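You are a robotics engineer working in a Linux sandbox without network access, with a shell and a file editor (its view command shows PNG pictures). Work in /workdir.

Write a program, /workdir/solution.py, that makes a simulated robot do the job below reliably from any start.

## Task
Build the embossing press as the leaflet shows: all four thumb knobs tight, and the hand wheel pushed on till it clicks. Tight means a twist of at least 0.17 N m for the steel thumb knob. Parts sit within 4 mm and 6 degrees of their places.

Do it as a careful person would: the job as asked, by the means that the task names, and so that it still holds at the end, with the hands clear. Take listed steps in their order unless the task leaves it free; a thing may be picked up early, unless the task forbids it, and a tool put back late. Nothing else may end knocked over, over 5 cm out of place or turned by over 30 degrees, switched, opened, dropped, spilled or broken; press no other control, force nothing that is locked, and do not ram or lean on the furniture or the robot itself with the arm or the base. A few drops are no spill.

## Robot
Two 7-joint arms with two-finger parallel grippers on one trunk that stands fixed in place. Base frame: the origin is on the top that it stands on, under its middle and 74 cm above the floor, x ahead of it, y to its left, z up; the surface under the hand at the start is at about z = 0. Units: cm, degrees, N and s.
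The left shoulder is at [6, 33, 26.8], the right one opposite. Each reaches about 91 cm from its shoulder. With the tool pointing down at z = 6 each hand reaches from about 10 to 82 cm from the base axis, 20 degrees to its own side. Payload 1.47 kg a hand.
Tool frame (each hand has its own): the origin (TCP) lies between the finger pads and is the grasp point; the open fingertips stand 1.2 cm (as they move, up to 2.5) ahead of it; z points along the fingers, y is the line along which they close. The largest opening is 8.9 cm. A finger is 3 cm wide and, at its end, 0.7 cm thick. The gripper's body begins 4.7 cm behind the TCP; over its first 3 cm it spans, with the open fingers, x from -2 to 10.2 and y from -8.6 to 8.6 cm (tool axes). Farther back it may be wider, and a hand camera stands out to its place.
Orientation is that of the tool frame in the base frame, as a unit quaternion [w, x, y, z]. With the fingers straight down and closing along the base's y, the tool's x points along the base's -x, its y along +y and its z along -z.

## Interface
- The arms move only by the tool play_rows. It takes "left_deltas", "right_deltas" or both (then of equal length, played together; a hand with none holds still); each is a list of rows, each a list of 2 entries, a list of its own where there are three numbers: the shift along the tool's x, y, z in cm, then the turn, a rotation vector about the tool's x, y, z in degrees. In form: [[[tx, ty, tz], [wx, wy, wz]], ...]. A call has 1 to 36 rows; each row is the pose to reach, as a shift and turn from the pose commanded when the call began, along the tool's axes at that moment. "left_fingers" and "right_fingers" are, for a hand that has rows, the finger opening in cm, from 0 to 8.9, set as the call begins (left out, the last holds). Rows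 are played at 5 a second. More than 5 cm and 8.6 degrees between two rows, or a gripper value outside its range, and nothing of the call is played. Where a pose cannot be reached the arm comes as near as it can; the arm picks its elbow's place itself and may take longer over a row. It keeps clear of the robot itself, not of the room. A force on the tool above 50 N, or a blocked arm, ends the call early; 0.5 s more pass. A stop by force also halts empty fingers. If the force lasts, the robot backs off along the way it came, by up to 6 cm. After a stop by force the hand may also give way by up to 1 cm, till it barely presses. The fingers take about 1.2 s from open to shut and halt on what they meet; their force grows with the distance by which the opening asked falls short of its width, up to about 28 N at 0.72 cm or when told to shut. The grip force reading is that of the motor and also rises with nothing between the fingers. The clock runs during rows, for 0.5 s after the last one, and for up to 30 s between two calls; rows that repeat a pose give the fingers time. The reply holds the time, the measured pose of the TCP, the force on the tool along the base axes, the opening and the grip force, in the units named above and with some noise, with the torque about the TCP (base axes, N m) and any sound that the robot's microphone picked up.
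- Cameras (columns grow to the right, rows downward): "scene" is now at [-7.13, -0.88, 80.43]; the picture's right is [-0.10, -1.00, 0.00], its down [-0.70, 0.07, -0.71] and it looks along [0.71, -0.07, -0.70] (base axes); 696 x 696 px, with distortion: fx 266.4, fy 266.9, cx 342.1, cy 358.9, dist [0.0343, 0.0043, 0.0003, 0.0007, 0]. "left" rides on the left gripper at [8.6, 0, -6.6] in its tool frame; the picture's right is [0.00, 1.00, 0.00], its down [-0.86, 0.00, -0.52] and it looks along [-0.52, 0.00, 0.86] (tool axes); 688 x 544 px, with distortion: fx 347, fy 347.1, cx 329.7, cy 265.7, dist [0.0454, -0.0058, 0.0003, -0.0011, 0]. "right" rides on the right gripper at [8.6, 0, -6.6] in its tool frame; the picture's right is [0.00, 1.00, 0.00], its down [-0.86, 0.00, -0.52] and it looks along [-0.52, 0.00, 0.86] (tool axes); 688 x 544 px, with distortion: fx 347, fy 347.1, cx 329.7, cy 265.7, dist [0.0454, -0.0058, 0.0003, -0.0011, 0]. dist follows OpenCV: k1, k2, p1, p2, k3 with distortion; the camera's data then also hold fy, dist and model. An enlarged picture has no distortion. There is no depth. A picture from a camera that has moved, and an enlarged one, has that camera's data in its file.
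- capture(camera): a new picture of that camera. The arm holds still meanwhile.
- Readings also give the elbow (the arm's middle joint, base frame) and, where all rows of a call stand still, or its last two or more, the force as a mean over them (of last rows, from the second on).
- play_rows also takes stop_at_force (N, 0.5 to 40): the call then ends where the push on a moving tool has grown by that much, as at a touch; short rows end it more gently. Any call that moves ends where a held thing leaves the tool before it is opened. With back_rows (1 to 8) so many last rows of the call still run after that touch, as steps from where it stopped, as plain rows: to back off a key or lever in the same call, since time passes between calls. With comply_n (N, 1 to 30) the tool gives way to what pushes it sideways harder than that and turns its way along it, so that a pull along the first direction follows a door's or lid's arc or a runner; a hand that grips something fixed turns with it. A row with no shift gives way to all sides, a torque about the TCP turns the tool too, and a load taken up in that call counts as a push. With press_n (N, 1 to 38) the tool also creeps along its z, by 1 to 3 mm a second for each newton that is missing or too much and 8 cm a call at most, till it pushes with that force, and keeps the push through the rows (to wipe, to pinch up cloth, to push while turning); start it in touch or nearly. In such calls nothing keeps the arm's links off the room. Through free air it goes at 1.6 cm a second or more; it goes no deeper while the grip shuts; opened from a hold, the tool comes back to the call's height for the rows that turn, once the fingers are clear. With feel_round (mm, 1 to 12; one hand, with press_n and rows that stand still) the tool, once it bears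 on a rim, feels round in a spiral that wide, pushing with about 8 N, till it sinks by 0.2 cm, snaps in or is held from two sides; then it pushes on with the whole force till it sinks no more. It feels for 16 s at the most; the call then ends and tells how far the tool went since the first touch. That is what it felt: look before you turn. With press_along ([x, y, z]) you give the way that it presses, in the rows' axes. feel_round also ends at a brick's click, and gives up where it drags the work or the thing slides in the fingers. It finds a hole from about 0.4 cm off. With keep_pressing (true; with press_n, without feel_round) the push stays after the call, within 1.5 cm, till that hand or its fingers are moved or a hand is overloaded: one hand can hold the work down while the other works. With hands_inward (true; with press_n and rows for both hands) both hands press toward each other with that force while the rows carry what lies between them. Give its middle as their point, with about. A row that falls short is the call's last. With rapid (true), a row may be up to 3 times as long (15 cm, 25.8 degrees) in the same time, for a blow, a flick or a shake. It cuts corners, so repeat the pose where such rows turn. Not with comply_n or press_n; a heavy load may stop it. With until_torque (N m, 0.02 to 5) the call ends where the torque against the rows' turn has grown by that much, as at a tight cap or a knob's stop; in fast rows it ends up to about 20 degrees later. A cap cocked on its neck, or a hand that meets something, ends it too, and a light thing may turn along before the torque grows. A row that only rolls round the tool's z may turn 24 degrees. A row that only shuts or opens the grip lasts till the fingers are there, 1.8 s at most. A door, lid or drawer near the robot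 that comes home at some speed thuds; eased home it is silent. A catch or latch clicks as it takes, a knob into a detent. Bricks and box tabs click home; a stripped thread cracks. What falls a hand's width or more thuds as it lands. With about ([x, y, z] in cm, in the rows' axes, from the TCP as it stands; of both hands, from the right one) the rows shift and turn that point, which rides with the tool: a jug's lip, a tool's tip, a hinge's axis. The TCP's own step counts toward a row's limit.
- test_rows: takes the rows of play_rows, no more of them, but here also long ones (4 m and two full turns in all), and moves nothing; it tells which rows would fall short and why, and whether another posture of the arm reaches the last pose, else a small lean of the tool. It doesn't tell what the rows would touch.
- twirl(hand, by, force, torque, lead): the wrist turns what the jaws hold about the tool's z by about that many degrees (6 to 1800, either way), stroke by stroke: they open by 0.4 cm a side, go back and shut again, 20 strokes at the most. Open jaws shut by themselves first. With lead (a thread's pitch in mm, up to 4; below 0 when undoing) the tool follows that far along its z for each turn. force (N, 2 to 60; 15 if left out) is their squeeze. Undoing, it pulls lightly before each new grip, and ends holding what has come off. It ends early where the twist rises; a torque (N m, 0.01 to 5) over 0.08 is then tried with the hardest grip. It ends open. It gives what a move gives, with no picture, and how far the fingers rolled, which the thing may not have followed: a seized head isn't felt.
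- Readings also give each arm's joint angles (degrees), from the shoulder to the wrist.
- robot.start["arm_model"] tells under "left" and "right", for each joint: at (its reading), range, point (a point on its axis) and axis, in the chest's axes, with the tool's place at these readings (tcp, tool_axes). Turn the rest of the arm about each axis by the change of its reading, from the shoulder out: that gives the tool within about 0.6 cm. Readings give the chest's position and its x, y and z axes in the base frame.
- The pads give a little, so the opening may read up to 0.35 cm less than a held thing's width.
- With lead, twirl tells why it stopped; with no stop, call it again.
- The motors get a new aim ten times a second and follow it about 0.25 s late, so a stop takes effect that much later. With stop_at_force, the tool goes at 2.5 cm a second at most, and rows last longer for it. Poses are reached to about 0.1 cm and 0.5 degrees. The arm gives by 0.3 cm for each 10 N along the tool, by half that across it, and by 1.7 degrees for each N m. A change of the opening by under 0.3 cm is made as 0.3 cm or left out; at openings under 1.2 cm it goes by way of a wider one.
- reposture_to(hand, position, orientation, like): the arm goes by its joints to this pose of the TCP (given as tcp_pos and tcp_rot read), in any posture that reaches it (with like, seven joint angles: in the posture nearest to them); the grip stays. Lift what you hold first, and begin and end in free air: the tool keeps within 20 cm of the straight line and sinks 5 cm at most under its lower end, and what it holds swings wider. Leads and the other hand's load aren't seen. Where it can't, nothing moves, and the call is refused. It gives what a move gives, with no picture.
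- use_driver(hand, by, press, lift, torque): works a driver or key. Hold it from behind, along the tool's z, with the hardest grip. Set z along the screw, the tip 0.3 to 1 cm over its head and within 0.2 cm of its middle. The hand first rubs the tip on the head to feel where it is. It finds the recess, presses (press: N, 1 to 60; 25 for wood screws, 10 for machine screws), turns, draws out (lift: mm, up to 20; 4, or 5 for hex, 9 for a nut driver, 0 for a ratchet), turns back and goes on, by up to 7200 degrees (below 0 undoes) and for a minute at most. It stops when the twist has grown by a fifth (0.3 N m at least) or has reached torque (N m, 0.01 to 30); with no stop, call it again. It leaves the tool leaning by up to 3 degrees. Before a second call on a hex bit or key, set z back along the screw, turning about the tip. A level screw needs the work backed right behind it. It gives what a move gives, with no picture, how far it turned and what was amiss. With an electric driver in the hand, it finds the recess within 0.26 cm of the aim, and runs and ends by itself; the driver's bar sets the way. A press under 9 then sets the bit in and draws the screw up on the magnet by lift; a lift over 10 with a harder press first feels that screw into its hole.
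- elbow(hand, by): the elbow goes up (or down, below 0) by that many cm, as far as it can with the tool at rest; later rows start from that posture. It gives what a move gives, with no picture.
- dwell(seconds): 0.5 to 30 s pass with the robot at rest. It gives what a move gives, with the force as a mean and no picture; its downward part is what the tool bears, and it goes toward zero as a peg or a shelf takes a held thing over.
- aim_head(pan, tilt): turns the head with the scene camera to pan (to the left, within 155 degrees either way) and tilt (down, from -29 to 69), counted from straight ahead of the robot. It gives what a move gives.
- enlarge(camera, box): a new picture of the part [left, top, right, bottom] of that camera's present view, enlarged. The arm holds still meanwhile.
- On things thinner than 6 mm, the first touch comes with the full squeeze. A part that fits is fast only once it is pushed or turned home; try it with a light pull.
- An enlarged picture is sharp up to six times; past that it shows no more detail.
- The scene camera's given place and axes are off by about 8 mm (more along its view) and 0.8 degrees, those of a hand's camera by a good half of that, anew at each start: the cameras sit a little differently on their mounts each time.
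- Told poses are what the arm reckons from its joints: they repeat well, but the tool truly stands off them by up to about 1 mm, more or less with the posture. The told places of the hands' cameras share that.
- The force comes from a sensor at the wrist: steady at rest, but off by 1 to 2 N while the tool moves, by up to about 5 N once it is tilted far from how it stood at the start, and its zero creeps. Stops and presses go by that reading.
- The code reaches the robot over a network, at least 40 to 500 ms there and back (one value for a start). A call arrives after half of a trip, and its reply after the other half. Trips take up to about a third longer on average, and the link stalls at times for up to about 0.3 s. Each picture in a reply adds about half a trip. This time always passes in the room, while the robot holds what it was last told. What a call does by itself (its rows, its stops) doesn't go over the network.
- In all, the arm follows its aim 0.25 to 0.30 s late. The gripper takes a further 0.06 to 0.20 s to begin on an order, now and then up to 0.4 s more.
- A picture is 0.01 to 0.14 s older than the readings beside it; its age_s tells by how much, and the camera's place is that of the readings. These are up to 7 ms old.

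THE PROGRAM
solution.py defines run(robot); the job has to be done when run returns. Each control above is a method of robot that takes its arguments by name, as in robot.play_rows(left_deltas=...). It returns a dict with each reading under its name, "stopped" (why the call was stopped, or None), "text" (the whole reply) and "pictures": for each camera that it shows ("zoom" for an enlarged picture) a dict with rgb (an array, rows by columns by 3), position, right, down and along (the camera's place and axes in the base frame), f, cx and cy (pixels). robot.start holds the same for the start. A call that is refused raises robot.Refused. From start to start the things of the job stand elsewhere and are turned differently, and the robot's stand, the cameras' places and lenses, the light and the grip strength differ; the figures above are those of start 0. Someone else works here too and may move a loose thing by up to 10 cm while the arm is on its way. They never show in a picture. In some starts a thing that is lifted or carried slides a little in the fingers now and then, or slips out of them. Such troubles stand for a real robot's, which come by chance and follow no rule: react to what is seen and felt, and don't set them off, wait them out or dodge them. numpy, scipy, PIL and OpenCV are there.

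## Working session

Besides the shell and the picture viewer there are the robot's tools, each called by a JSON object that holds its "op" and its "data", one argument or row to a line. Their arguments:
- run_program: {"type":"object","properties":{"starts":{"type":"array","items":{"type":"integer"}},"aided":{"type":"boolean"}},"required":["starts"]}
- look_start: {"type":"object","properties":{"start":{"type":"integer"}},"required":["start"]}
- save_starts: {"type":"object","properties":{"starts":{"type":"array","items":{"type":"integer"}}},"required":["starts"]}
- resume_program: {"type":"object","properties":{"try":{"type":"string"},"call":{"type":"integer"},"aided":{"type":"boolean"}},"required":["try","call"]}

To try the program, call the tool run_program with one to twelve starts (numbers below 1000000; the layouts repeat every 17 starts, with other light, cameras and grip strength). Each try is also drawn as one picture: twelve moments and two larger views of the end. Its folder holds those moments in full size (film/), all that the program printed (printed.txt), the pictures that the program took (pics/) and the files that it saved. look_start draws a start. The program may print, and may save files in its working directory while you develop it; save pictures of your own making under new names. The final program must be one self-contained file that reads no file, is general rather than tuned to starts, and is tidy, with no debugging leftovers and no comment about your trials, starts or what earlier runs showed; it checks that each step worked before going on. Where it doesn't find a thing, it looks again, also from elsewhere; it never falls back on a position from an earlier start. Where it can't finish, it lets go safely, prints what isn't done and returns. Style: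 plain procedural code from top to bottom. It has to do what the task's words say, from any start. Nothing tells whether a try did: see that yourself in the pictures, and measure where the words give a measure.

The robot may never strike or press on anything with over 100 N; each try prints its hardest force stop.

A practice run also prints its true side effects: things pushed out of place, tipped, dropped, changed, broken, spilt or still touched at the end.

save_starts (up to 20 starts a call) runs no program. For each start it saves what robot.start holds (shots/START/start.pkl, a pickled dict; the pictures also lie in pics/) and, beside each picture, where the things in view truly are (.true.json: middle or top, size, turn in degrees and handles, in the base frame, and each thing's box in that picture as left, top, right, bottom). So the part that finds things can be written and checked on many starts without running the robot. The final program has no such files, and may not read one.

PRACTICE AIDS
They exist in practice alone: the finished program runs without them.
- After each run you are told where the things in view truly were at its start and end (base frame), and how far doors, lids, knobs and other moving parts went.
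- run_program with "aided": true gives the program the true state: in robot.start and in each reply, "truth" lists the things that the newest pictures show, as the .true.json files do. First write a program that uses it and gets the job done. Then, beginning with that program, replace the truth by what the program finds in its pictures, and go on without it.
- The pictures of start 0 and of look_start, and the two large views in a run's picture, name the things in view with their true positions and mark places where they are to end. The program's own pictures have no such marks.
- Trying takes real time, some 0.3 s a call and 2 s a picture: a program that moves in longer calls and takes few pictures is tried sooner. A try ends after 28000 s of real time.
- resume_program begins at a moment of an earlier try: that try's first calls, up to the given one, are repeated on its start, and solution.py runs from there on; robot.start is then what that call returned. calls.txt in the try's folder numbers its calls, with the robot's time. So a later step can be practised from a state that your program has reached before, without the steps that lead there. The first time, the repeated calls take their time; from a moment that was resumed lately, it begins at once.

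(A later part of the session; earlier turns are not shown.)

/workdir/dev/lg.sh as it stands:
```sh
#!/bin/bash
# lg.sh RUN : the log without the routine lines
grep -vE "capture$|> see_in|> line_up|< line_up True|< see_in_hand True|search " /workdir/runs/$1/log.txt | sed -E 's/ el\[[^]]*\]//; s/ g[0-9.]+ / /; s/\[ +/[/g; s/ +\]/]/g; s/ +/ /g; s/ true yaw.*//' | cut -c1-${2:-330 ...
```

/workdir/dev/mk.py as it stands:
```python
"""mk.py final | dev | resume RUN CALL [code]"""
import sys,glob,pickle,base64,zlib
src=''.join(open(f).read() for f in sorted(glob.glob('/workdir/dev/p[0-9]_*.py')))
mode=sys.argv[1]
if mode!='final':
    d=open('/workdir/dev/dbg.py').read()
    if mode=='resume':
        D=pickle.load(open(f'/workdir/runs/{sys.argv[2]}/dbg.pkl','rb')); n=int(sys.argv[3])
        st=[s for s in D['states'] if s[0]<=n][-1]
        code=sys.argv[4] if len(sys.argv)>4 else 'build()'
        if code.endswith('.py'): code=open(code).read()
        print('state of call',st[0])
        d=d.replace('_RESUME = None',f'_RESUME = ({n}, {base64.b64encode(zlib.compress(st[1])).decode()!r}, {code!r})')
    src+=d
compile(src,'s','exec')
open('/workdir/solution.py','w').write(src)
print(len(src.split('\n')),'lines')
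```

```bash
cd /workdir; sed -i 's/sed -E .s\/ el/sed -E '"'"'s\/ \\|? ?hardest press[^|]*\\| stops so far: [0-9]+\/\/; s\/ el/' dev/lg.sh; dev/lg.sh 012_start0 400 | sed -E 's/ like=\[[^]]*\] orientation=\[[^]]*\]//; s/ moved \[[^]]*\] \[[^]]*\]//' | head -90
```

```text
> let_go thumb knob
 #272 t633 l deltas=3 fingers=3.22 -> [44.1 11. 13.7] rel[0.9 0.5 -100.8] F[-0.1 0.2 0.] M[-0.01 -0.02 -0.01] w3.25 j[15 2 16 131 -2 48 -69] e[-0.02 0.04 -0.03]
 #273 t635 l deltas=6 -> [44.08 10.84 20.68] rel[0.9 0.5 -100.8] F[0.2 0.3 -0.1] M[-0.03 0.02 -0.01] w3.25 j[15 -4 16 125 0 59 -71] e[-0.02 -0.02 -0.05]
 fit [274] thumb knob share 0.94 [44.22 10.91 10.79] r[1.21 -0.21 -109.23] err[0.11 -0.1 0.14]
< let_go True
> pick thumb knob ((-2.6, -7.8, 8),) STATE 274
 #275 t638 l reposture_to position=[45.56, 24.02, 22.0] -> [45.55 24.01 21.98] rel[-0.1 0. 16.4] F[0.1 0. -0.1] M[0.01 0.02 -0.01] w3.25 j[12 -12 1 131 0 61 29]
 #276 t640 l fingers=4.02 deltas=5 -> [45.53 24.02 10.99] rel[0. 0. 16.3] F[0.2 0.4 0.2] M[-0.04 0.04 -0.01] w4.03 j[11 -2 1 140 0 41 29] e[-0.03 0. -0.05]
 fit [277] thumb knob share 0.91 [45.52 23.99 1.54] r[-0.05 0.11 -0.6] err[0.02 -0.11 -0.01]
 #278 t642 l fingers=4.02 deltas=2 -> [45.58 24.04 9.13] rel[0. 0. 14.5] F[0. 0.1 0.1] M[-0.01 0. -0.01] w4.03 j[11 1 1 141 0 38 27] e[0.05 0.04 0.05]
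 #279 t645 l force=5 deltas=11 -> [45.52 24.02 4.54] rel[0. 0.1 14.5] F[0.1 0.3 0.4] M[-0.03 0.01 -0.01] w4.03 j[11 8 1 142 0 30 28] e[-0.01 0.02 -0.04]
 fit [280] thumb knob share 0.99 [45.58 24. 1.6] r[-0.06 0.15 0.43] err[0.08 -0.1 0.05]
 #281 t647 l deltas=5 fingers=1.52 -> [45.52 24.02 4.55] rel[0. 0.1 14.5] F[0.2 0.1 0.4] M[0. 0.04 -0.01] w2.41 j[11 8 1 142 0 30 28] e[-0.01 0.02 -0.02]
 #282 t649 l deltas=5 -> [45.48 24.03 7.56] rel[0. 0. 14.5] F[0.1 0.1 -0.4] M[0. 0.01 -0.01] w2.41 j[11 3 2 142 0 35 27] e[-0.05 0.03 -0.01]
< pick left room 1.00 held [0. 0. 3.04] r[178.46 23.49 -0.]
> screw_on thumb knob
 #283 t652 l deltas=10 -> [43.35 14.37 17.78] rel[0. 0.1 44.5] F[0.1 0.3 -0.4] M[-0.04 0.01 -0.01] w2.41 j[15 -6 11 133 2 54 70] e[-0.01 -0.04 0.04]
 #284 t654 l deltas=7 -> [41.15 4.81 17.69] rel[0.1 0.1 74.7] F[0.3 0.1 -0.1] M[-0.01 0.05 -0.01] w2.41 j[19 0 19 126 0 54 113] e[-0.05 -0.01 -0.05]
 #285 t656 l deltas=7 -> [38.93 -4.81 17.76] rel[0.1 -0. 105.2] F[0.3 0.2 -0.4] M[-0.02 0.04 -0.01] w2.41 j[27 10 23 114 -4 57 157] e[-0.11 -0.03 0.02]
 #286 t657 l deltas=2 -> [39.07 -4.79 17.74] rel[0.1 -0. 105.2] F[0.1 0.3 -0.2] M[-0.03 0.01 -0.01] w2.41 j[27 10 23 114 -4 57 157] e[0.03 -0.01 -0.]
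 fit [287] thumb knob share 0.84 [39.13 -4.83 14.85] r[0.43 -0.32 90.17] err[0.13 -0.04 0.1]
 fit [287] base share 0.83 [41.59 3.08 2.7] r[-0. -0. 0.29] 
 #288 t658 l deltas=2 -> [38.94 -4.64 15.58] rel[0. 0.5 105.1] F[0.2 -0.1 -0.2] M[0.03 0.02 -0.01] w2.41 j[27 11 22 117 -5 53 157] e[-0.03 0.03 -0.01]
 fit [289] thumb knob share 0.90 [38.99 -4.73 12.66] r[-0.06 0.03 90.07] err[0.09 -0.03 0.11]
 fit [289] base share 0.82 [41.58 3.09 2.7] r[-0. -0. 0.29] 
 #290 t659 l deltas=2 -> [38.94 -4.65 15.6] rel[0. 0.5 105.2] F[0.2 0.1 -0.4] M[-0.01 0.03 -0.01] w2.41 j[27 11 22 117 -5 53 157] e[-0.03 -0.01 0.08]
 #291 t662 l force=4 deltas=8 -> [38.94 -4.68 14.47] rel[-0.1 0.5 105.1] F[0.2 0.3 0.1] M[-0.03 0.06 -0.01] w2.32 j[27 12 22 118 -5 51 158] e[-0.03 -0.04 -0.05] | stopped in row 8 (left hand): FORCE
 #292 t667 l n=4 n=2 about=[-0.08, 0.04, 2.92] deltas=24 -> [38.96 -4.64 14.35] rel[-0.1 0.6 139.1] F[2. -1.8 3.] M[0.09 0.09 0.01] w2.32 j[-10 23 64 117 -25 55 -154] e[-0.01 0.01 -0.16]
 #293 t668 l force=4 deltas=5 -> [38.96 -4.64 14.36] rel[-0.3 0.7 138.9] F[1.8 -2.7 -0.4] M[0.04 -0.01 -0.03] w2.32 j[-10 23 64 117 -25 55 -154] e[0. -0. -0.49] | stopped in row 4 (left hand): FORCE
 #294 t728 l twirl by=1440 force=15 torque=0.25 lead=1.25 -> [38.92 -4.63 14.04] rel[0.4 0.3 118.8] F[0.2 0.2 0.2] M[-0.03 0.03 -0.02] w3.53 j[-8 23 61 117 -24 55 -175] | fingers rolled: 920.0 | strokes: 6
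 #295 t790 l twirl by=1440 force=15 torque=0.25 lead=1.25 -> [38.91 -4.71 13.73] rel[0.1 -0. 118.] F[0.2 0. 0.4] M[0.01 0.02 -0.01] w3.53 j[-8 23 61 117 -25 54 -175] | fingers rolled: 900.0 | strokes: 6
 #296 t810 l twirl by=1440 force=15 torque=0.25 lead=1.25 -> [38.93 -4.77 13.72] rel[0. 0.5 -84.9] F[0.3 0.2 0.2] M[-0.01 0.04 -0.01] w3.53 j[16 15 35 117 -11 52 -28] | fingers rolled: 20.0 | strokes: 2 | stopped: the twist at the wrist rose to the torque asked for
 > let_go thumb knob
 #297 t812 l deltas=3 fingers=3.22 -> [38.93 -4.77 13.71] rel[0. 0.5 -84.9] F[0.4 0.3 0.1] M[-0.02 0.06 -0.01] w3.25 j[16 15 35 117 -11 52 -28] e[0. 0. -0.01]
 #298 t813 l deltas=6 -> [38.93 -4.81 20.71] rel[0. 0.5 -84.9] F[0.4 -0.2 0.] M[0.04 0.05 -0.01] w3.25 j[15 9 36 111 -6 62 -32] e[-0.04 -0. -0.01]
 fit [299] thumb knob share 0.94 [38.98 -4.72 10.86] r[0.02 0.06 -78.37] err[0.08 -0.12 0.21]
 < let_go True
< screw_on True
> pick gear guard ((0, -10.4, 0),) STATE 299
 #300 t816 l reposture_to position=[51.0, 36.21, 32.0] -> [51.11 36.1 31.98] rel[-0.1 -10.1 -0.2] F[0.6 0. 0.6] M[0.01 0.07 -0.01] w3.25 j[-4 -13 0 119 1 65 -5]
 #301 t819 r reposture_to position=[55.07, -35.09, 22.0] -> [55.06 -35.07 21.94] rel[0.3 -0.1 89.5] F[-0.1 0.6 0.8] M[-0.1 -0.02 0.01] w8.85 j[4 5 -6 113 1 63 -92]
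 #302 t820 r fingers=7.2 deltas=3 -> [55.08 -35.06 16.25] rel[0.3 -0.1 89.4] F[-0.1 0.8 0.8] M[-0.12 -0.03 0.] w7.17 j[4 8 -6 118 1 54 -93] e[0.01 0.03 0.02]
 fit [303] gear guard share 0.89 [55.04 -34.51 1.49] r[0.28 -0.05 0.07] err[0.04 -0.03 -0.01]
 #304 t821 r fingers=7.2 deltas=2 -> [54.99 -35.05 14.17] rel[0.3 -0.1 89.8] F[0. 0.5 1.] M[-0.08 -0.01 0.] w7.17 j[3 10 -6 120 2 50 -94] e[-0.04 0. -0.05]
 #305 t824 r force=5 deltas=11 -> [55.04 -35.07 9.7] rel[0.4 -0. 89.8] F[-0.2 0.5 0.8] M[-0.08 -0.04 0.] w7.17 j[3 14 -6 122 2 44 -94] e[0.01 -0.02 -0.02]
 fit [306] gear guard share 0.92 [55.05 -34.52 1.56] r[0.16 -0.04 0.13] err[0.05 -0.03 0.06]
 #307 t826 r deltas=5 fingers=4.3 -> [55.04 -35.07 9.72] rel[0.3 -0.1 89.8] F[-0.1 0.8 1.1] M[-0.11 -0.04 0.] w5.21 j[3 14 -6 122 2 44 -94] e[0. -0.01 0.]
 #308 t828 r deltas=5 -> [55. -35.09 12.76] rel[0.3 -0.1 89.8] F[-0.1 0.5 0.] M[-0.08 -0.03 0.] w5.21 j[3 11 -6 121 2 48 -94] e[-0.04 -0.03 0.04]
< pick right room 99.00 held [0.5 -0. 8.23] r[-127.28 -127.28 -0.]
> slide_on gear guard
 #309 t830 r deltas=7 -> [50.49 -26.06 22.91] rel[0.3 -0.1 90.] F[-0.1 0.5 0.2] M[-0.07 -0.02 0.] w5.21 j[9 -3 0 121 0 63 -81] e[-0.05 0. -0.02]
 #310 t832 r deltas=4 -> [45.99 -17.06 22.93] rel[0.3 -0.1 90.] F[0.2 0.3 0.3] M[-0.05 0.03 -0.01] w5.21 j[14 -7 7 125 1 63 -69] e[-0.06 0.01 0.]
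 #311 t833 r deltas=4 -> [41.47 -8.09 22.94] rel[-0.4 0. 90.2] F[-0.1 0.3 0.2] M[-0.05 -0.03 -0.01] w5.21 j[20 -7 14 124 2 62 -56] e[-0.09 -0.02 0.01]
 #312 t834 r deltas=4 -> [41.56 -8.09 15.] rel[-0.4 0. 90.2] F[-0.3 0.3 0.1] M[-0.06 -0.06 -0.01] w5.21 j[20 -1 15 132 0 49 -55] e[-0. -0.02 -0.03]
 fit [313] gear guard share 0.56 [41.69 -7.93 7.08] r[-3.61 -0.72 -0.13] err[0.04 -0.08 0.27]
 fit [313] gear guard share 0.31 [41.58 -7.4 6.48] r[1.15 0.2 -0.03] err[-0.01 0.12 -0.32]
 fit [313] gear guard share 0.49 [41.68 -8.63 5.97] r[1.72 -0.47 0.02] err[0.05 -1.15 -0.83]
 fit [313] gear guard share 0.31 [41.59 -7.43 6.44] r[1.25 0.12 -0.01] err[0. 0.09 -0.36]
 fit [313] gear guard share 0.19 [41.62 -7.59 5.5] r[-0.18 -0.04 -0.01] err[0.01 0.02 -1.3]
 fit [313] gear guard share 0.51 [41.72 -9.43 6.43] r[-10.36 -0.65 0.21] err[0.07 -1.11 -0.43]
 fit [313] gear guard share 0.44 [41.6 -6.64 7.24] r[3.53 -1.15 0.68] err[-0.08 0.71 0.43]
 fit [313] gear guard share 0.35 [41.62 -10.97 7.33] r[-22.22 -0.53 0.22] err[-0.02 -1.86 0.23]
 fit [313] gear guard share 0.21 [41.6 -4.16 7.38] r[25.1 -0.49 0.02] err[-0.03 1.75 0.2]
 fit [313] base share 0.87 [41.56 3.23 2.7] r[-0. -0. 0.03] 
 #314 t836 r deltas=2 -> [41.51 -8.26 12.64] rel[2.9 -2.2 90.2] F[-0.2 0.6 0.2] M[-0.1 -0.04 -0.01] w5.21 j[20 1 14 135 4 43 -59] e[-0.03 -0.03 -0.05]
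 fit [315] gear guard share 0.34 [41.52 -7.35 4.52] r[2.55 0.13 0.11] err[0.03 -0.03 0.01]
 fit [315] gear guard share 0.26 [41.5 -6.5 5.19] r[2.5 0.38 0.08] err[0.03 0.83 0.68]
 fit [315] gear guard share 0.43 [41.51 -9.62 4.94] r[-11.58 0.99 -0.46] err[0.08 -1.31 0.36]
 fit [315] gear guard share 0.25 [41.53 -7.9 4.53] r[-2.62 -0.02 0.46] err[0.03 -0.21 0.03]
 fit [315] gear guard share 0.11 [41.56 -7.44 3.5] r[0.97 -0.36 -0.07] err[0.03 -0.01 -1.]
 fit [315] gear guard share 0.42 [41.49 -9.84 4.6] r[-12.68 1.07 -0.39] err[0.07 -1.46 -0.]
 fit [315] gear guard share 0.34 [41.52 -6.46 4.88] r[7.24 0.05 0.18] err[0.02 0.53 0.34]
 fit [315] gear guard share 0.34 [41.63 -10.7 5.63] r[-23.82 0.15 0.17] err[0.14 -1.59 0.79]
 fit [315] gear guard share 0.18 [41.52 -4.39 5.82] r[27.14 0.35 -0.2] err[0.04 1.28 0.88]
 < see_in_hand False held [0.2 0.1 7.92] r[125.03 125.66 3.17]
 < line_up False
< slide_on False
Traceback (most recent call last):
 File "solution.py", line 1110, in run
 exec(_RESUME[2], globals())
 ~~~~^^^^^^^^^^^^^^^^^^^^^^^
 File "<string>", line 4, in <module>
 File "solution.py", line 977, in build
 raise Trouble(f'the {kind} did not go on')
<run_path>.Trouble: the gear guard did not go on
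```

```bash
cd /workdir; python3 dev/ov.py 012_start0 2 303 306 313 315
```

```text
(no output)
```

View /workdir/v/a.png

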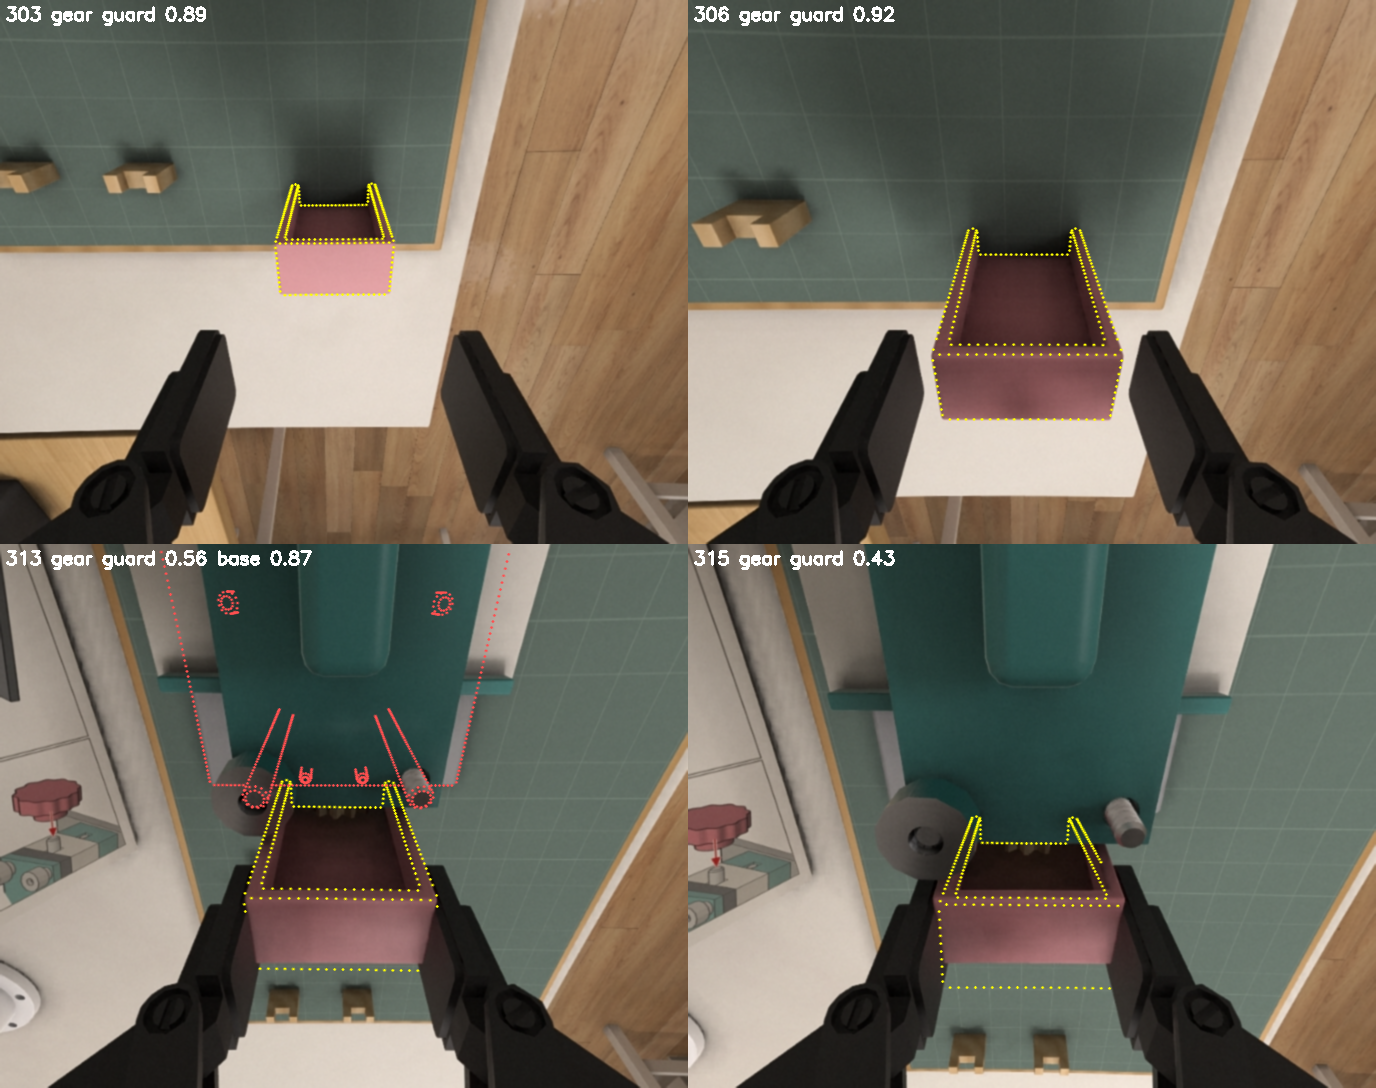

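```bash
cd /workdir/dev; wc -l p*.py dbg.py mk.py; cat p1_geometry.py
```

```text
  280 p1_geometry.py
  211 p2_vision.py
  172 p3_motion.py
   94 p4_scene.py
  222 p5_steps.py
  141 dbg.py
   17 mk.py
 1137 total
"""Builds the embossing press of the leaflet, step by step.

Lengths are in cm, angles in degrees, poses are 4 x 4 frames in the robot's base frame.
Each part is found by its colour, then measured by fitting the edges of its model to pictures of the hand cameras.
"""
import cv2
import numpy as np
from numpy.linalg import inv, norm
from scipy.spatial.transform import Rotation

X, Y, Z = np.eye(3)
HANDS = {'left': 1, 'right': -1}
MAT_Z = 1.5
W = {}


class Trouble(Exception):
    """A step that cannot be finished."""


# ---------------------------------------------------------------- frames and solids

def turn(axis, degrees):
    return Rotation.from_rotvec(np.asarray(axis, float) * degrees, degrees=True).as_matrix()


def turn_of(axes):
    return Rotation.from_matrix(axes[:3, :3]).as_rotvec(degrees=True)


def frame(place=(0, 0, 0), axes=np.eye(3)):
    T = np.eye(4)
    T[:3, :3], T[:3, 3] = axes, place
    return T


def nudge(v):
    return frame(v[:3], turn(v[3:], 1))


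def raised(T, height):
    return frame(height * Z) @ T


def apply(T, points):
    return np.asarray(points, float) @ T[:3, :3].T + T[:3, 3]


def angle(a, b):
    return np.degrees(np.arccos(np.clip(a @ b, -1, 1)))


def upright(yaw):
    """Tool axes with the fingers straight down; at yaw 180 the camera is on the far side."""
    return turn(Z, yaw) @ np.diag([-1., 1., -1.])


def box(x0, x1, y0, y1, z0, z1):
    low, high = np.array([x0, y0, z0], float), np.array([x1, y1, z1], float)
    return 'box', frame((low + high) / 2), abs(high - low) / 2


def rod(a, b, radius):
    a, b = np.array(a, float), np.array(b, float)
    half = norm(b - a) / 2
    z = (b - a) / (2 * half)
    return 'rod', frame((a + b) / 2, np.stack([X, np.cross(z, X), z], 1)), np.array([radius, radius, half])


def moved(T, solids):
    return [(form, T @ F, half) for form, F, half in solids]


def distance(points, solids):
    """How far each point lies outside the solids (below 0: inside)."""
    best = np.full(len(points), 99.)
    for form, F, half in solids:
        q = abs((points - F[:3, 3]) @ F[:3, :3])
        d = q - half if form == 'box' else np.stack([np.hypot(q[:, 0], q[:, 1]), q[:, 2]], 1) - half[1:]
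        best = np.minimum(best, norm(np.maximum(d, 0), axis=1) + np.minimum(d.max(1), 0))
    return best


def hidden(eye, points, solids, grow=0.):
    """Which points have one of the solids between them and the eye."""
    out = np.zeros(len(points), bool)
    for form, F, half in solids:
        half = half + grow
        o, d = (eye - F[:3, 3]) @ F[:3, :3], (points - eye) @ F[:3, :3] + 1e-9
        a, b = (-half - o) / d, (half - o) / d
        near, far = np.minimum(a, b).max(1), np.maximum(a, b).min(1)
        if form == 'rod':
            A, B = (d[:, :2] ** 2).sum(1), d[:, :2] @ o[:2]
            root = np.sqrt(np.maximum(B * B - A * (o[:2] @ o[:2] - half[0] ** 2), 0))
            near, far = np.maximum(near, (-B - root) / A), np.minimum(far, (-B + root) / A)
        out |= (near < far) & (near < 1) & (far > 0)
    return out


def spread(half, step):
    n = max(1, int(round(2 * half / step)))
    return ((np.arange(n) + .5) / n * 2 - 1) * half


def ring(F, z, radius, step, lobe=0.):
    """Points, tangents and outward directions of a circle, or of an outline with twelve lobes."""
    a = spread(np.pi, min(step / radius, .5))
    out = np.stack([np.cos(a), np.sin(a), 0 * a], 1) @ F[:3, :3].T
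    r = (radius + lobe * np.cos(12 * a))[:, None]
    along = r * np.cross(F[:3, 2], out) - 12 * lobe * np.sin(12 * a)[:, None] * out
    return F[:3, 3] + r * out + z * F[:3, 2], along / norm(along, axis=1)[:, None], out


def skin(solids, step):
    """Points all over the solids' surfaces, their edges included."""
    points = []
    for form, F, half in solids:
        axes = [np.linspace(-h, h, int(2 * h / step) + 2) for h in half]
        q = np.stack(np.meshgrid(*axes), -1).reshape(-1, 3)
        q = q[(abs(q) >= half - 1e-9).any(1)]
        if form == 'rod':
            q[:, :2] *= (abs(q[:, :2]).max(1) / np.maximum(norm(q[:, :2], axis=1), 1e-9))[:, None]
        points.append(apply(F, q))
    return np.vstack(points)


def shape(sharp, plain=(), rims=(), bevel=.02, step=.25):
    """A model: the outer edges of the sharp solids and the rims (x, y, z, radius[, lobe]) are looked for."""
    rows = []
    for form, F, half in sharp:
        if form == 'rod':
            for s in (-1, 1):
                rows += [(p, t, out, s * F[:3, 2]) for p, t, out in zip(*ring(F, s * half[2], half[0], step))]
            continue
        for k, i, j in ((0, 1, 2), (1, 2, 0), (2, 0, 1)):
            for a in (F[:3, i], -F[:3, i]):
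                for b in (F[:3, j], -F[:3, j]):
                    middle = F[:3, 3] + a * half[i] + b * half[j]
                    rows += [(middle + t * F[:3, k], F[:3, k], a, b) for t in spread(half[k] - .1, step)]
    solids = list(sharp) + list(plain)
    P, T, A, B = np.array(rows).reshape(-1, 4, 3).transpose(1, 0, 2)
    outer = (distance(P + .02 * (A - B), solids) > 0) & (distance(P + .02 * (B - A), solids) > 0)
    edges = [np.stack([P, P - bevel * (A + B) / 2 ** .5, T])[:, outer]]
    for x, y, z, radius, *lobe in rims:
        p, t, _ = ring(frame((x, y, 0)), z, radius, step * .6, *lobe)
        edges.append(np.stack([p, p, t]))
    return dict(solids=solids, edges=np.concatenate(edges, 1), rods=[s for s in sharp if s[0] == 'rod'],
                skin=skin(solids, .45), step=step)


def outline(model, eye):
    """Points and tangents of the edges that are seen from the eye, given in the model's frame."""
    edges = [model['edges']]
    for _, F, half in model['rods']:
        o = (eye - F[:3, 3]) @ F[:3, :3]
        away = np.hypot(o[0], o[1])
        if away > 1.5 * half[0]:
            z = spread(half[2], model['step'])
            for a in np.arctan2(o[1], o[0]) + np.array([-1, 1]) * np.arccos(half[0] / away):
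                p = apply(F, np.outer(z, Z) + half[0] * np.array([np.cos(a), np.sin(a), 0]))
                edges.append(np.stack([p, p, np.tile(F[:3, 2], (len(z), 1))]))
    corner, point, tangent = np.concatenate(edges, 1)
    seen = ~hidden(eye, corner, model['solids'], -.01)
    return point[seen], tangent[seen]


# ---------------------------------------------------------------- the kit and the gripper

POSTS = [(x, y) for y in (-7.8, 7.8) for x in (-2.6, 2.6)]
PINS = [(x, y, .4) for x in (-4.6, 4.6) for y in (-2.8, 2.8)] + [(x, -11.1, .3) for x in (-1.6, 1.6)]
PLATE, POST_TOP, PIN_TOP = 1.2, 9.5, 1.6
FLAT = np.eye(3)


def base_model():
    sharp = [box(-7.52, 7.52, -12.32, 9.22, -PLATE, 0)]
    sharp += [rod((x, y, 0), (x, y, POST_TOP - .1), .39) for x, y in POSTS]
    sharp += [rod((x, y, 0), (x, y, PIN_TOP - .2), r) for x, y, r in PINS]
    cleats = [box(s * 7.55, s * 8.55, -3.55, .45, -PLATE, -.3) for s in (-1, 1)]
    cleats += [box(-2, 2, y, y + 1, -PLATE, -.3) for y in (-13.35, 9.25)]
    tips = [(x, y, POST_TOP, .29) for x, y in POSTS] + [(x, y, PIN_TOP, .6 * r) for x, y, r in PINS]
    model = shape(sharp, cleats, tips, bevel=0)
    corner, point, _ = model['edges']
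    point[abs(corner[:, 2]) < 1e-6, 2] -= .09
    return dict(model, paint={'grey': sharp[:1], 'wood': cleats}, rests=[FLAT], repeat=360)


def block_model(height, notch, colour):
    sharp = [box(-3.6, 3.6, -1.1, 1.1, 0, height - notch)]
    if notch:
        sharp += [box(s * .62, s * 3.6, -1.1, 1.1, height - notch, height) for s in (-1, 1)]
    holes = [(x, 0, z, .485) for x in (-2.6, 2.6) for z in (0, height)]
    return dict(shape(sharp, rims=holes), paint={colour: sharp}, rests=[FLAT], repeat=180)


def roller_model(end, colour):
    body, shaft = rod((0, -6.52, 0), (0, 6.52, 0), 1.4), rod((0, -9.1, 0), (0, end, 0), .57)
    gear = rod((0, -10.1, 0), (0, -9.1, 0), 1.82)
    return dict(shape([body, shaft], [gear], bevel=.05), paint={colour: [body], 'wood': [gear]},
                rests=[FLAT], repeat=360)


def table_model():
    top, rib = box(-2.8, 2.8, -5.8, 5.8, 3.1, 3.5), box(-1, 1, -4, 4, 0, 3.1)
    rails = [box(-2.4, 2.4, s * 5.2, s * 5.8, 3.5, 4.4) for s in (-1, 1)]
    return dict(shape([top, rib] + rails), paint={'white': [top], 'teal': rails}, rests=[FLAT], repeat=180)


def bridge_model():
    plate, handle = box(-3.6, 3.6, -8.9, 8.9, 0, .8), box(-1, 1, -4, 4, .8, 3.4)
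    holes = [(x, y, z, .46) for x, y in POSTS for z in (0, .8)]
    return dict(shape([plate], [handle], holes, bevel=.01), paint={'teal': [plate, handle]}, rests=[FLAT], repeat=180)


def knob_model():
    head, neck = rod((0, 0, .6), (0, 0, 1.7), 1.2), rod((0, 0, 0), (0, 0, .6), .8)
    rims = [(0, 0, .6, 1.225, .02), (0, 0, 1.7, 1.225, .02), (0, 0, 1.7, .425)]
    return dict(shape([], [head, neck], rims, step=.12), paint={'steel': [rod((0, 0, 1.65), (0, 0, 1.7), 1.2)]},
                rests=[FLAT], repeat=30)


def guard_model():
    sharp = [box(-2.6, 2.6, -1.4, 0, 0, 7.6), box(-2.6, 2.6, -1.4, 1.4, 7.6, 8)]
    sharp += [box(s * 2.2, s * 2.6, 0, 1.4, 0, 7.6) for s in (-1, 1)]
    return dict(shape(sharp), paint={'pink': sharp}, rests=[FLAT], repeat=360)


def wheel_model():
    hub, disc = rod((0, 0, 0), (0, 0, .9), 1.4), rod((0, 0, .9), (0, 0, 2.4), 2.65)
    rims = [(0, 0, z, 2.76, .115) for z in (.92, 2.38)]
    return dict(shape([hub], [disc], rims, step=.2), paint={'pink': [hub, disc]}, rests=[FLAT], repeat=30)


KIT = {
    'base': base_model(),
    'lower block': block_model(2.6, 1.2, 'teal'),
    'steel roller': roller_model(8.78, 'grey'),
    'feed table': table_model(),
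    'tall block': block_model(3.4, 1.2, 'white'),
    'rubber roller': roller_model(10.35, 'black'),
    'pressure block': block_model(1.2, 0, 'black'),
    'bridge': bridge_model(),
    'thumb knob': knob_model(),
    'gear guard': guard_model(),
    'hand wheel': wheel_model(),
}

# The leaflet's steps in their order: the parts' seats in the frame of the press's base.
SEATS = {
    'lower block': [(0, -7.8, 0), (0, 7.8, 0)],
    'steel roller': [(0, 0, 1.97)],
    'feed table': [(-4.6, 0, 0), (4.6, 0, 0)],
    'tall block': [(0, -7.8, 2.6), (0, 7.8, 2.6)],
    'rubber roller': [(0, 0, 5.37)],
    'pressure block': [(0, -7.8, 6), (0, 7.8, 6)],
    'bridge': [(0, 0, 7.2)],
    'thumb knob': [(x, y, 8) for x, y in POSTS],
    'gear guard': [(0, -10.4, 0)],
    'hand wheel': [(0, 9, 5.37)],
}


def fingertip(width):
    """How far the fingertips stand ahead of the TCP at this opening."""
    return np.sqrt(5.5 ** 2 - ((width - 1.8) / 2) ** 2) - 3


def gripper(width):
    """The hand's solids in the tool frame."""
    tip, inner, elbow = fingertip(width), width / 2, 5.3 + .37 * width
    solids = [box(-2.2, 2.2, -5, 5, -7.5, -4.7), box(-3.7, 3.7, -5, 5, -20, -7.5), box(4, 10.7, -1.6, 1.6, -13, -6.5)]
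    for s in (-1, 1):
        solids += [box(-1.5, 1.5, s * inner, s * (inner + .7), tip - 4, tip),
                   box(-.8, .8, s * (inner + .7), s * (inner + 1.35), tip - 4, tip - .85),
                   box(-1.3, 1.3, s * min(inner, 2.2 + inner / 3), s * (inner + 1.9), -4.7, tip - 4),
                   box(-.6, .6, s * inner, s * (inner + elbow + 1.9) / 2, -8, tip - 4.8),
                   box(-.6, .6, s * inner, s * elbow, -8, tip - 6)]
    return solids
```

```bash
cd /workdir/dev; cat p2_vision.py
```

```text
# ---------------------------------------------------------------- pictures

def make_view(picture, hand, tool, width):
    axes = np.stack([picture['right'], picture['down'], picture['along']], 1)
    image = cv2.GaussianBlur(np.sqrt(picture['rgb'].astype(np.float32)) * 16, (0, 0), .8)
    view = dict(hand=hand, tool=tool, image=image, dist=picture.get('dist', np.zeros(5)),
                told=frame(picture['position'], Rotation.from_matrix(axes).as_matrix()),
                told_focal=np.array([picture['f'], picture.get('fy', picture['f'])]),
                centre=np.array([picture['cx'], picture['cy']]), hand_solids=moved(tool, gripper(width)[3:]))
    return corrected(view, W['mount'][hand])


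def corrected(view, mount):
    """The view with its camera put right by mount: shift, turn, and focal length in per cent."""
    return dict(view, camera=view['told'] @ nudge(mount[:6]), focal=view['told_focal'] * (1 + mount[6] / 100))


def project(view, points):
    """Pixels and depths of points."""
    q = (np.asarray(points, float) - view['camera'][:3, 3]) @ view['camera'][:3, :3]
    x, y = q[:, :2].T / np.maximum(q[:, 2], .1)
    k1, k2, p1, p2, k3 = view['dist']
    r2 = np.minimum(x * x + y * y, 3.)
    g = 1 + r2 * (k1 + r2 * (k2 + r2 * k3))
    bent = np.stack([x * g + 2 * p1 * x * y + p2 * (r2 + 2 * x * x), y * g + p1 * (r2 + 2 * y * y) + 2 * p2 * x * y], 1)
    return bent * view['focal'] + view['centre'], q[:, 2]


def ground(view, pixel, height):
    """Where the pixel's ray meets the level plane at that height."""
    eye, q = view['camera'][:3, 3], np.append((pixel - view['centre']) / view['focal'], 1)
    for _ in range(4):
        q[:2] += (pixel - project(view, [apply(view['camera'], q)])[0][0]) / view['focal']
    ray = view['camera'][:3, :3] @ q
    return eye + ray * (height - eye[2]) / min(ray[2], -.05)


def in_sight(view, points, cover=()):
    uv, depth = project(view, points)
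    ok = (depth > 1) & (uv > 4).all(1) & (uv < np.array(view['image'].shape[1::-1]) - 5).all(1)
    eye = view['camera'][:3, 3]
    return ok & ~hidden(eye, points, view['hand_solids'], .07) & ~hidden(eye, points, cover, -.03)


def sample(image, uv):
    flat = uv.astype(np.float32).reshape(len(uv), -1, 2)
    values = cv2.remap(image, flat[..., 0], flat[..., 1], cv2.INTER_LINEAR, borderMode=cv2.BORDER_REPLICATE)
    return values.reshape(uv.shape[:-1] + image.shape[2:])


def ramp(value, zero, one):
    return np.clip((value - zero) / (one - zero), 0, 1)


def colours(view):
    """For each colour of the kit, how much each pixel shows it, judged against the green mat."""
    if 'colours' not in view:
        r, g, b = 2 * np.log(cv2.GaussianBlur(view['image'], (0, 0), .6).transpose(2, 0, 1) / 16 + .1)
        red, blue = r - g, b - g
        if view['hand'] not in W['mat']:
            mat = (g > 3.7) & (g < np.percentile(g, 90) - .35) & (red < -.03) & (red > -.33)
            W['mat'][view['hand']] = np.median(red[mat]), np.median(blue[mat]), np.median(g[mat])
        mat_red, mat_blue, level = W['mat'][view['hand']]
        red, blue = red - mat_red, blue - mat_blue
        mat = (abs(red) < .04) & (abs(blue) < .06) & (abs(g - level) < .7)
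        light = g - (np.percentile(g[mat], 60) if mat.mean() > .03 else level)
        steel = ramp(red, .05, .11) * ramp(red, .36, .28) * ramp(blue, -.13, -.05)
        view['colours'] = dict(
            steel=steel, grey=steel * ramp(light, -.3, -.1), white=steel * ramp(light, 0, .3),
            black=steel * ramp(light, .1, -.15), teal=ramp(red, -.14, -.26), mat=mat,
            pink=ramp(red, .32, .42) * ramp(blue, -.06, .02), wood=ramp(red, .12, .2) * ramp(blue, -.06, -.14))
    return view['colours']


def match_edges(view, model, T, reach, cover=()):
    """Pairs the model's visible edge points with edges of the picture within reach (cm) of them."""
    point, tangent = outline(model, apply(inv(T), view['camera'][:3, 3]))
    seen = in_sight(view, apply(T, point), cover)
    if seen.sum() < 3:
        return dict(point=np.zeros((0, 3)), at=np.zeros((0, 2)), normal=np.zeros((0, 2)), scale=np.ones(0), count=0)
    point, tangent = point[seen], tangent[seen]
    uv, depth = project(view, apply(T, point))
    along = project(view, apply(T, point + .01 * tangent))[0] - uv
    along /= norm(along, axis=1)[:, None] + 1e-12
    normal, scale = along[:, ::-1] * [1, -1], view['focal'][0] / depth
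    span = max(1.5, reach * np.median(scale))
    s = np.arange(-np.ceil(span) - 2, np.ceil(span) + 2.1, .5)
    strip = sample(view['image'], uv[:, None, None] + s[:, None, None] * normal[:, None, None]
                   + np.array([[-1.5], [0], [1.5]]) * along[:, None, None])
    across = norm(strip[:, 2:].mean(2) - strip[:, :-2].mean(2), axis=2)
    lengthwise = norm(strip[:, 1:-1, 2] - strip[:, 1:-1, 0], axis=2) / 3
    s = s[1:-1]
    peak = (across >= np.roll(across, 1, 1)) & (across > np.roll(across, -1, 1)) & (abs(s) <= span)
    merit = peak * (across > 2.5) * (across > 2 * lengthwise) * np.minimum(across, 30) ** .5 * np.exp(-(s / span) ** 2)
    i, k = np.arange(len(uv)), merit.argmax(1).clip(1, len(s) - 2)
    a, b, c = across[i, k - 1], across[i, k], across[i, k + 1]
    at = uv + (s[k] + .25 * (a - c) / np.minimum(a - 2 * b + c, -1e-6))[:, None] * normal
    found = merit[i, k] > 0
    return dict(point=point[found], at=at[found], normal=normal[found], scale=scale[found], count=len(point))


def misfit(view, T, match):
    return ((project(view, apply(T, match['point']))[0] - match['at']) * match['normal']).sum(1) / match['scale']


def adjust(x, leeway, misfits, reach):
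    """Robust least squares for x, which is expected within leeway of zero."""
    r = misfits(x)
    J = np.stack([(misfits(x + e * 1e-3) - r) / 1e-3 for e in np.eye(len(x))], 1)
    prior, step = 1 / np.asarray(leeway, float) ** 2, np.zeros(len(x))
    for _ in range(6):
        weight = 1 / (1 + ((r + J @ step) / (reach / 3)) ** 2) / max(.07, reach / 2) ** 2
        step = np.linalg.solve(J.T @ (J * weight[:, None]) + np.diag(prior), -J.T @ (weight * r) - prior * x)
    return x + step


def fit(views, kind, T, leeway, reach, cover=(), axes=None):
    """Fits a thing's pose to the views, and tells which share of its edges is then borne out.

    leeway holds three shifts and three turns about the thing's middle, along the given axes or the base's.
    """
    model = KIT[kind]
    pivot = frame(apply(T, model['skin'].mean(0)), np.eye(3) if axes is None else axes)
    inner, x = inv(pivot) @ T, np.zeros(6)
    for reach in [r for r in (1, .7, .5, .35, .25, .17, .12, .08, .07) if r <= reach]:
        matches = [match_edges(view, model, pivot @ nudge(x) @ inner, reach, cover) for view in views]

        def misfits(x):
            return np.concatenate([misfit(v, pivot @ nudge(x) @ inner, m) for v, m in zip(views, matches)])

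        x = adjust(x, leeway, misfits, reach)
    close = np.maximum(.06, 1 / np.concatenate([m['scale'] for m in matches]))
    return pivot @ nudge(x) @ inner, (abs(misfits(x)) < close).sum() / max(25, sum(m['count'] for m in matches))


def silhouettes(view, model, T):
    """For each of the model's colours, the outlines in the picture of the solids that have it."""
    return {colour: [cv2.convexHull(project(view, apply(T, skin([solid], 99 if solid[0] == 'box' else .6)))[0]
                                    .astype(np.float32))[:, 0] for solid in solids]
            for colour, solids in model['paint'].items()}


def colour_match(view, kind, T, slack, cover=()):
    """How well the thing's colours fill its outline and end there, at the best place within slack pixels of T."""
    hulls = silhouettes(view, KIT[kind], T)
    corners = np.vstack([hull for group in hulls.values() for hull in group])
    depth = project(view, [T[:3, 3]])[1][0]
    rim = int(np.clip(.45 * view['focal'][0] / max(depth, 1), 2, 30))
    low, high = np.floor(corners.min(0)).astype(int) - rim, np.ceil(corners.max(0)).astype(int) + rim
    size = tuple(high - low + 1)
    if max(size) > 900:
        return 0., T
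    score, total, taken = 0., 1e-6, np.zeros(size[::-1], np.uint8)
    for colour in reversed(hulls):
        inside = np.zeros_like(taken)
        for hull in hulls[colour]:
            cv2.fillConvexPoly(inside, np.round((hull - low) * 8).astype(np.int32), 1, shift=3)
        around = cv2.dilate(inside, cv2.getStructuringElement(cv2.MORPH_ELLIPSE, (2 * rim + 1,) * 2)) - inside
        stencil = (inside - .5 * around * min(2., inside.sum() / max(1, around.sum()))) * (1 - taken)
        taken |= inside
        shift = np.float32([[1, 0, slack - low[0]], [0, 1, slack - low[1]]])
        window = cv2.warpAffine(colours(view)[colour], shift, (size[0] + 2 * slack, size[1] + 2 * slack))
        score = score + cv2.matchTemplate(window, stencil.astype(np.float32), cv2.TM_CCORR)
        total += np.maximum(stencil, 0).sum()
    _, best, _, place = cv2.minMaxLoc(score / total)
    middle = apply(T, KIT[kind]['skin'].mean(0))
    there = ground(view, project(view, [middle])[0][0] + np.array(place) - slack, middle[2])
    return best, frame(there - middle) @ T


def resting(kind, axes, place, floor=MAT_Z):
    """The pose of a thing that lies on the floor with these axes and its middle over the place."""
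    points = KIT[kind]['skin'] @ axes.T
    return frame(np.append(place[:2] - points.mean(0)[:2], floor - points[:, 2].min()), axes)


def mat_outline(view):
    mask = cv2.morphologyEx(colours(view)['mat'].astype(np.uint8), cv2.MORPH_OPEN, np.ones((5, 5), np.uint8))
    _, labels, stats, _ = cv2.connectedComponentsWithStats(mask)
    areas = stats[:, 4] * (np.arange(len(stats)) > 0)
    return cv2.convexHull(np.argwhere((areas >= .1 * areas.max())[labels])[:, ::-1].astype(np.float32))


ON_MAT = (3, 3, .05, .3, .3, 30)


def search(view, kind, cover=()):
    """All the places where the view shows a thing of this kind lying, as (merit, pose), the best first."""
    model, found = KIT[kind], []
    mask = (colours(view)[next(iter(model['paint']))] > .5).astype(np.uint8)
    mask = cv2.morphologyEx(mask, cv2.MORPH_OPEN, np.ones((3, 3), np.uint8))
    _, _, stats, middles = cv2.connectedComponentsWithStats(mask)
    sides = np.sort(np.ptp(skin(next(iter(model['paint'].values())), 99), axis=0))
    floor, mat = MAT_Z + (.58 if 'roller' in kind else 0), mat_outline(view)
    for (_, _, width, height, area), middle in zip(stats[1:], middles[1:]):
        place = ground(view, middle, MAT_Z + 1.5)
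        scale = view['focal'][0] / project(view, [place])[1][0]
        share = area / scale ** 2 / (sides[1] * sides[2])
        if not .25 < share < 6 or cv2.pointPolygonTest(mat, tuple(middle), True) < -2 * scale:
            continue
        slack = int(max(1.5 * scale, (max(width, height) - sides[1] * scale) / 2))
        tries = [colour_match(view, kind, resting(kind, turn(Z, yaw) @ rest, place, floor), slack)
                 for rest in model['rests'] for yaw in range(0, model['repeat'], 10)]
        for score, T in sorted(tries, key=lambda t: -t[0])[:4]:
            if score > .35:
                T, share = fit([view], kind, T, ON_MAT, .7, cover)
                share *= ramp(in_sight(view, apply(T, model['skin'])).mean(), .5, .95)
                found.append((share * colour_match(view, kind, T, 2)[0], T))
    return sorted(found, key=lambda t: -t[0])
```

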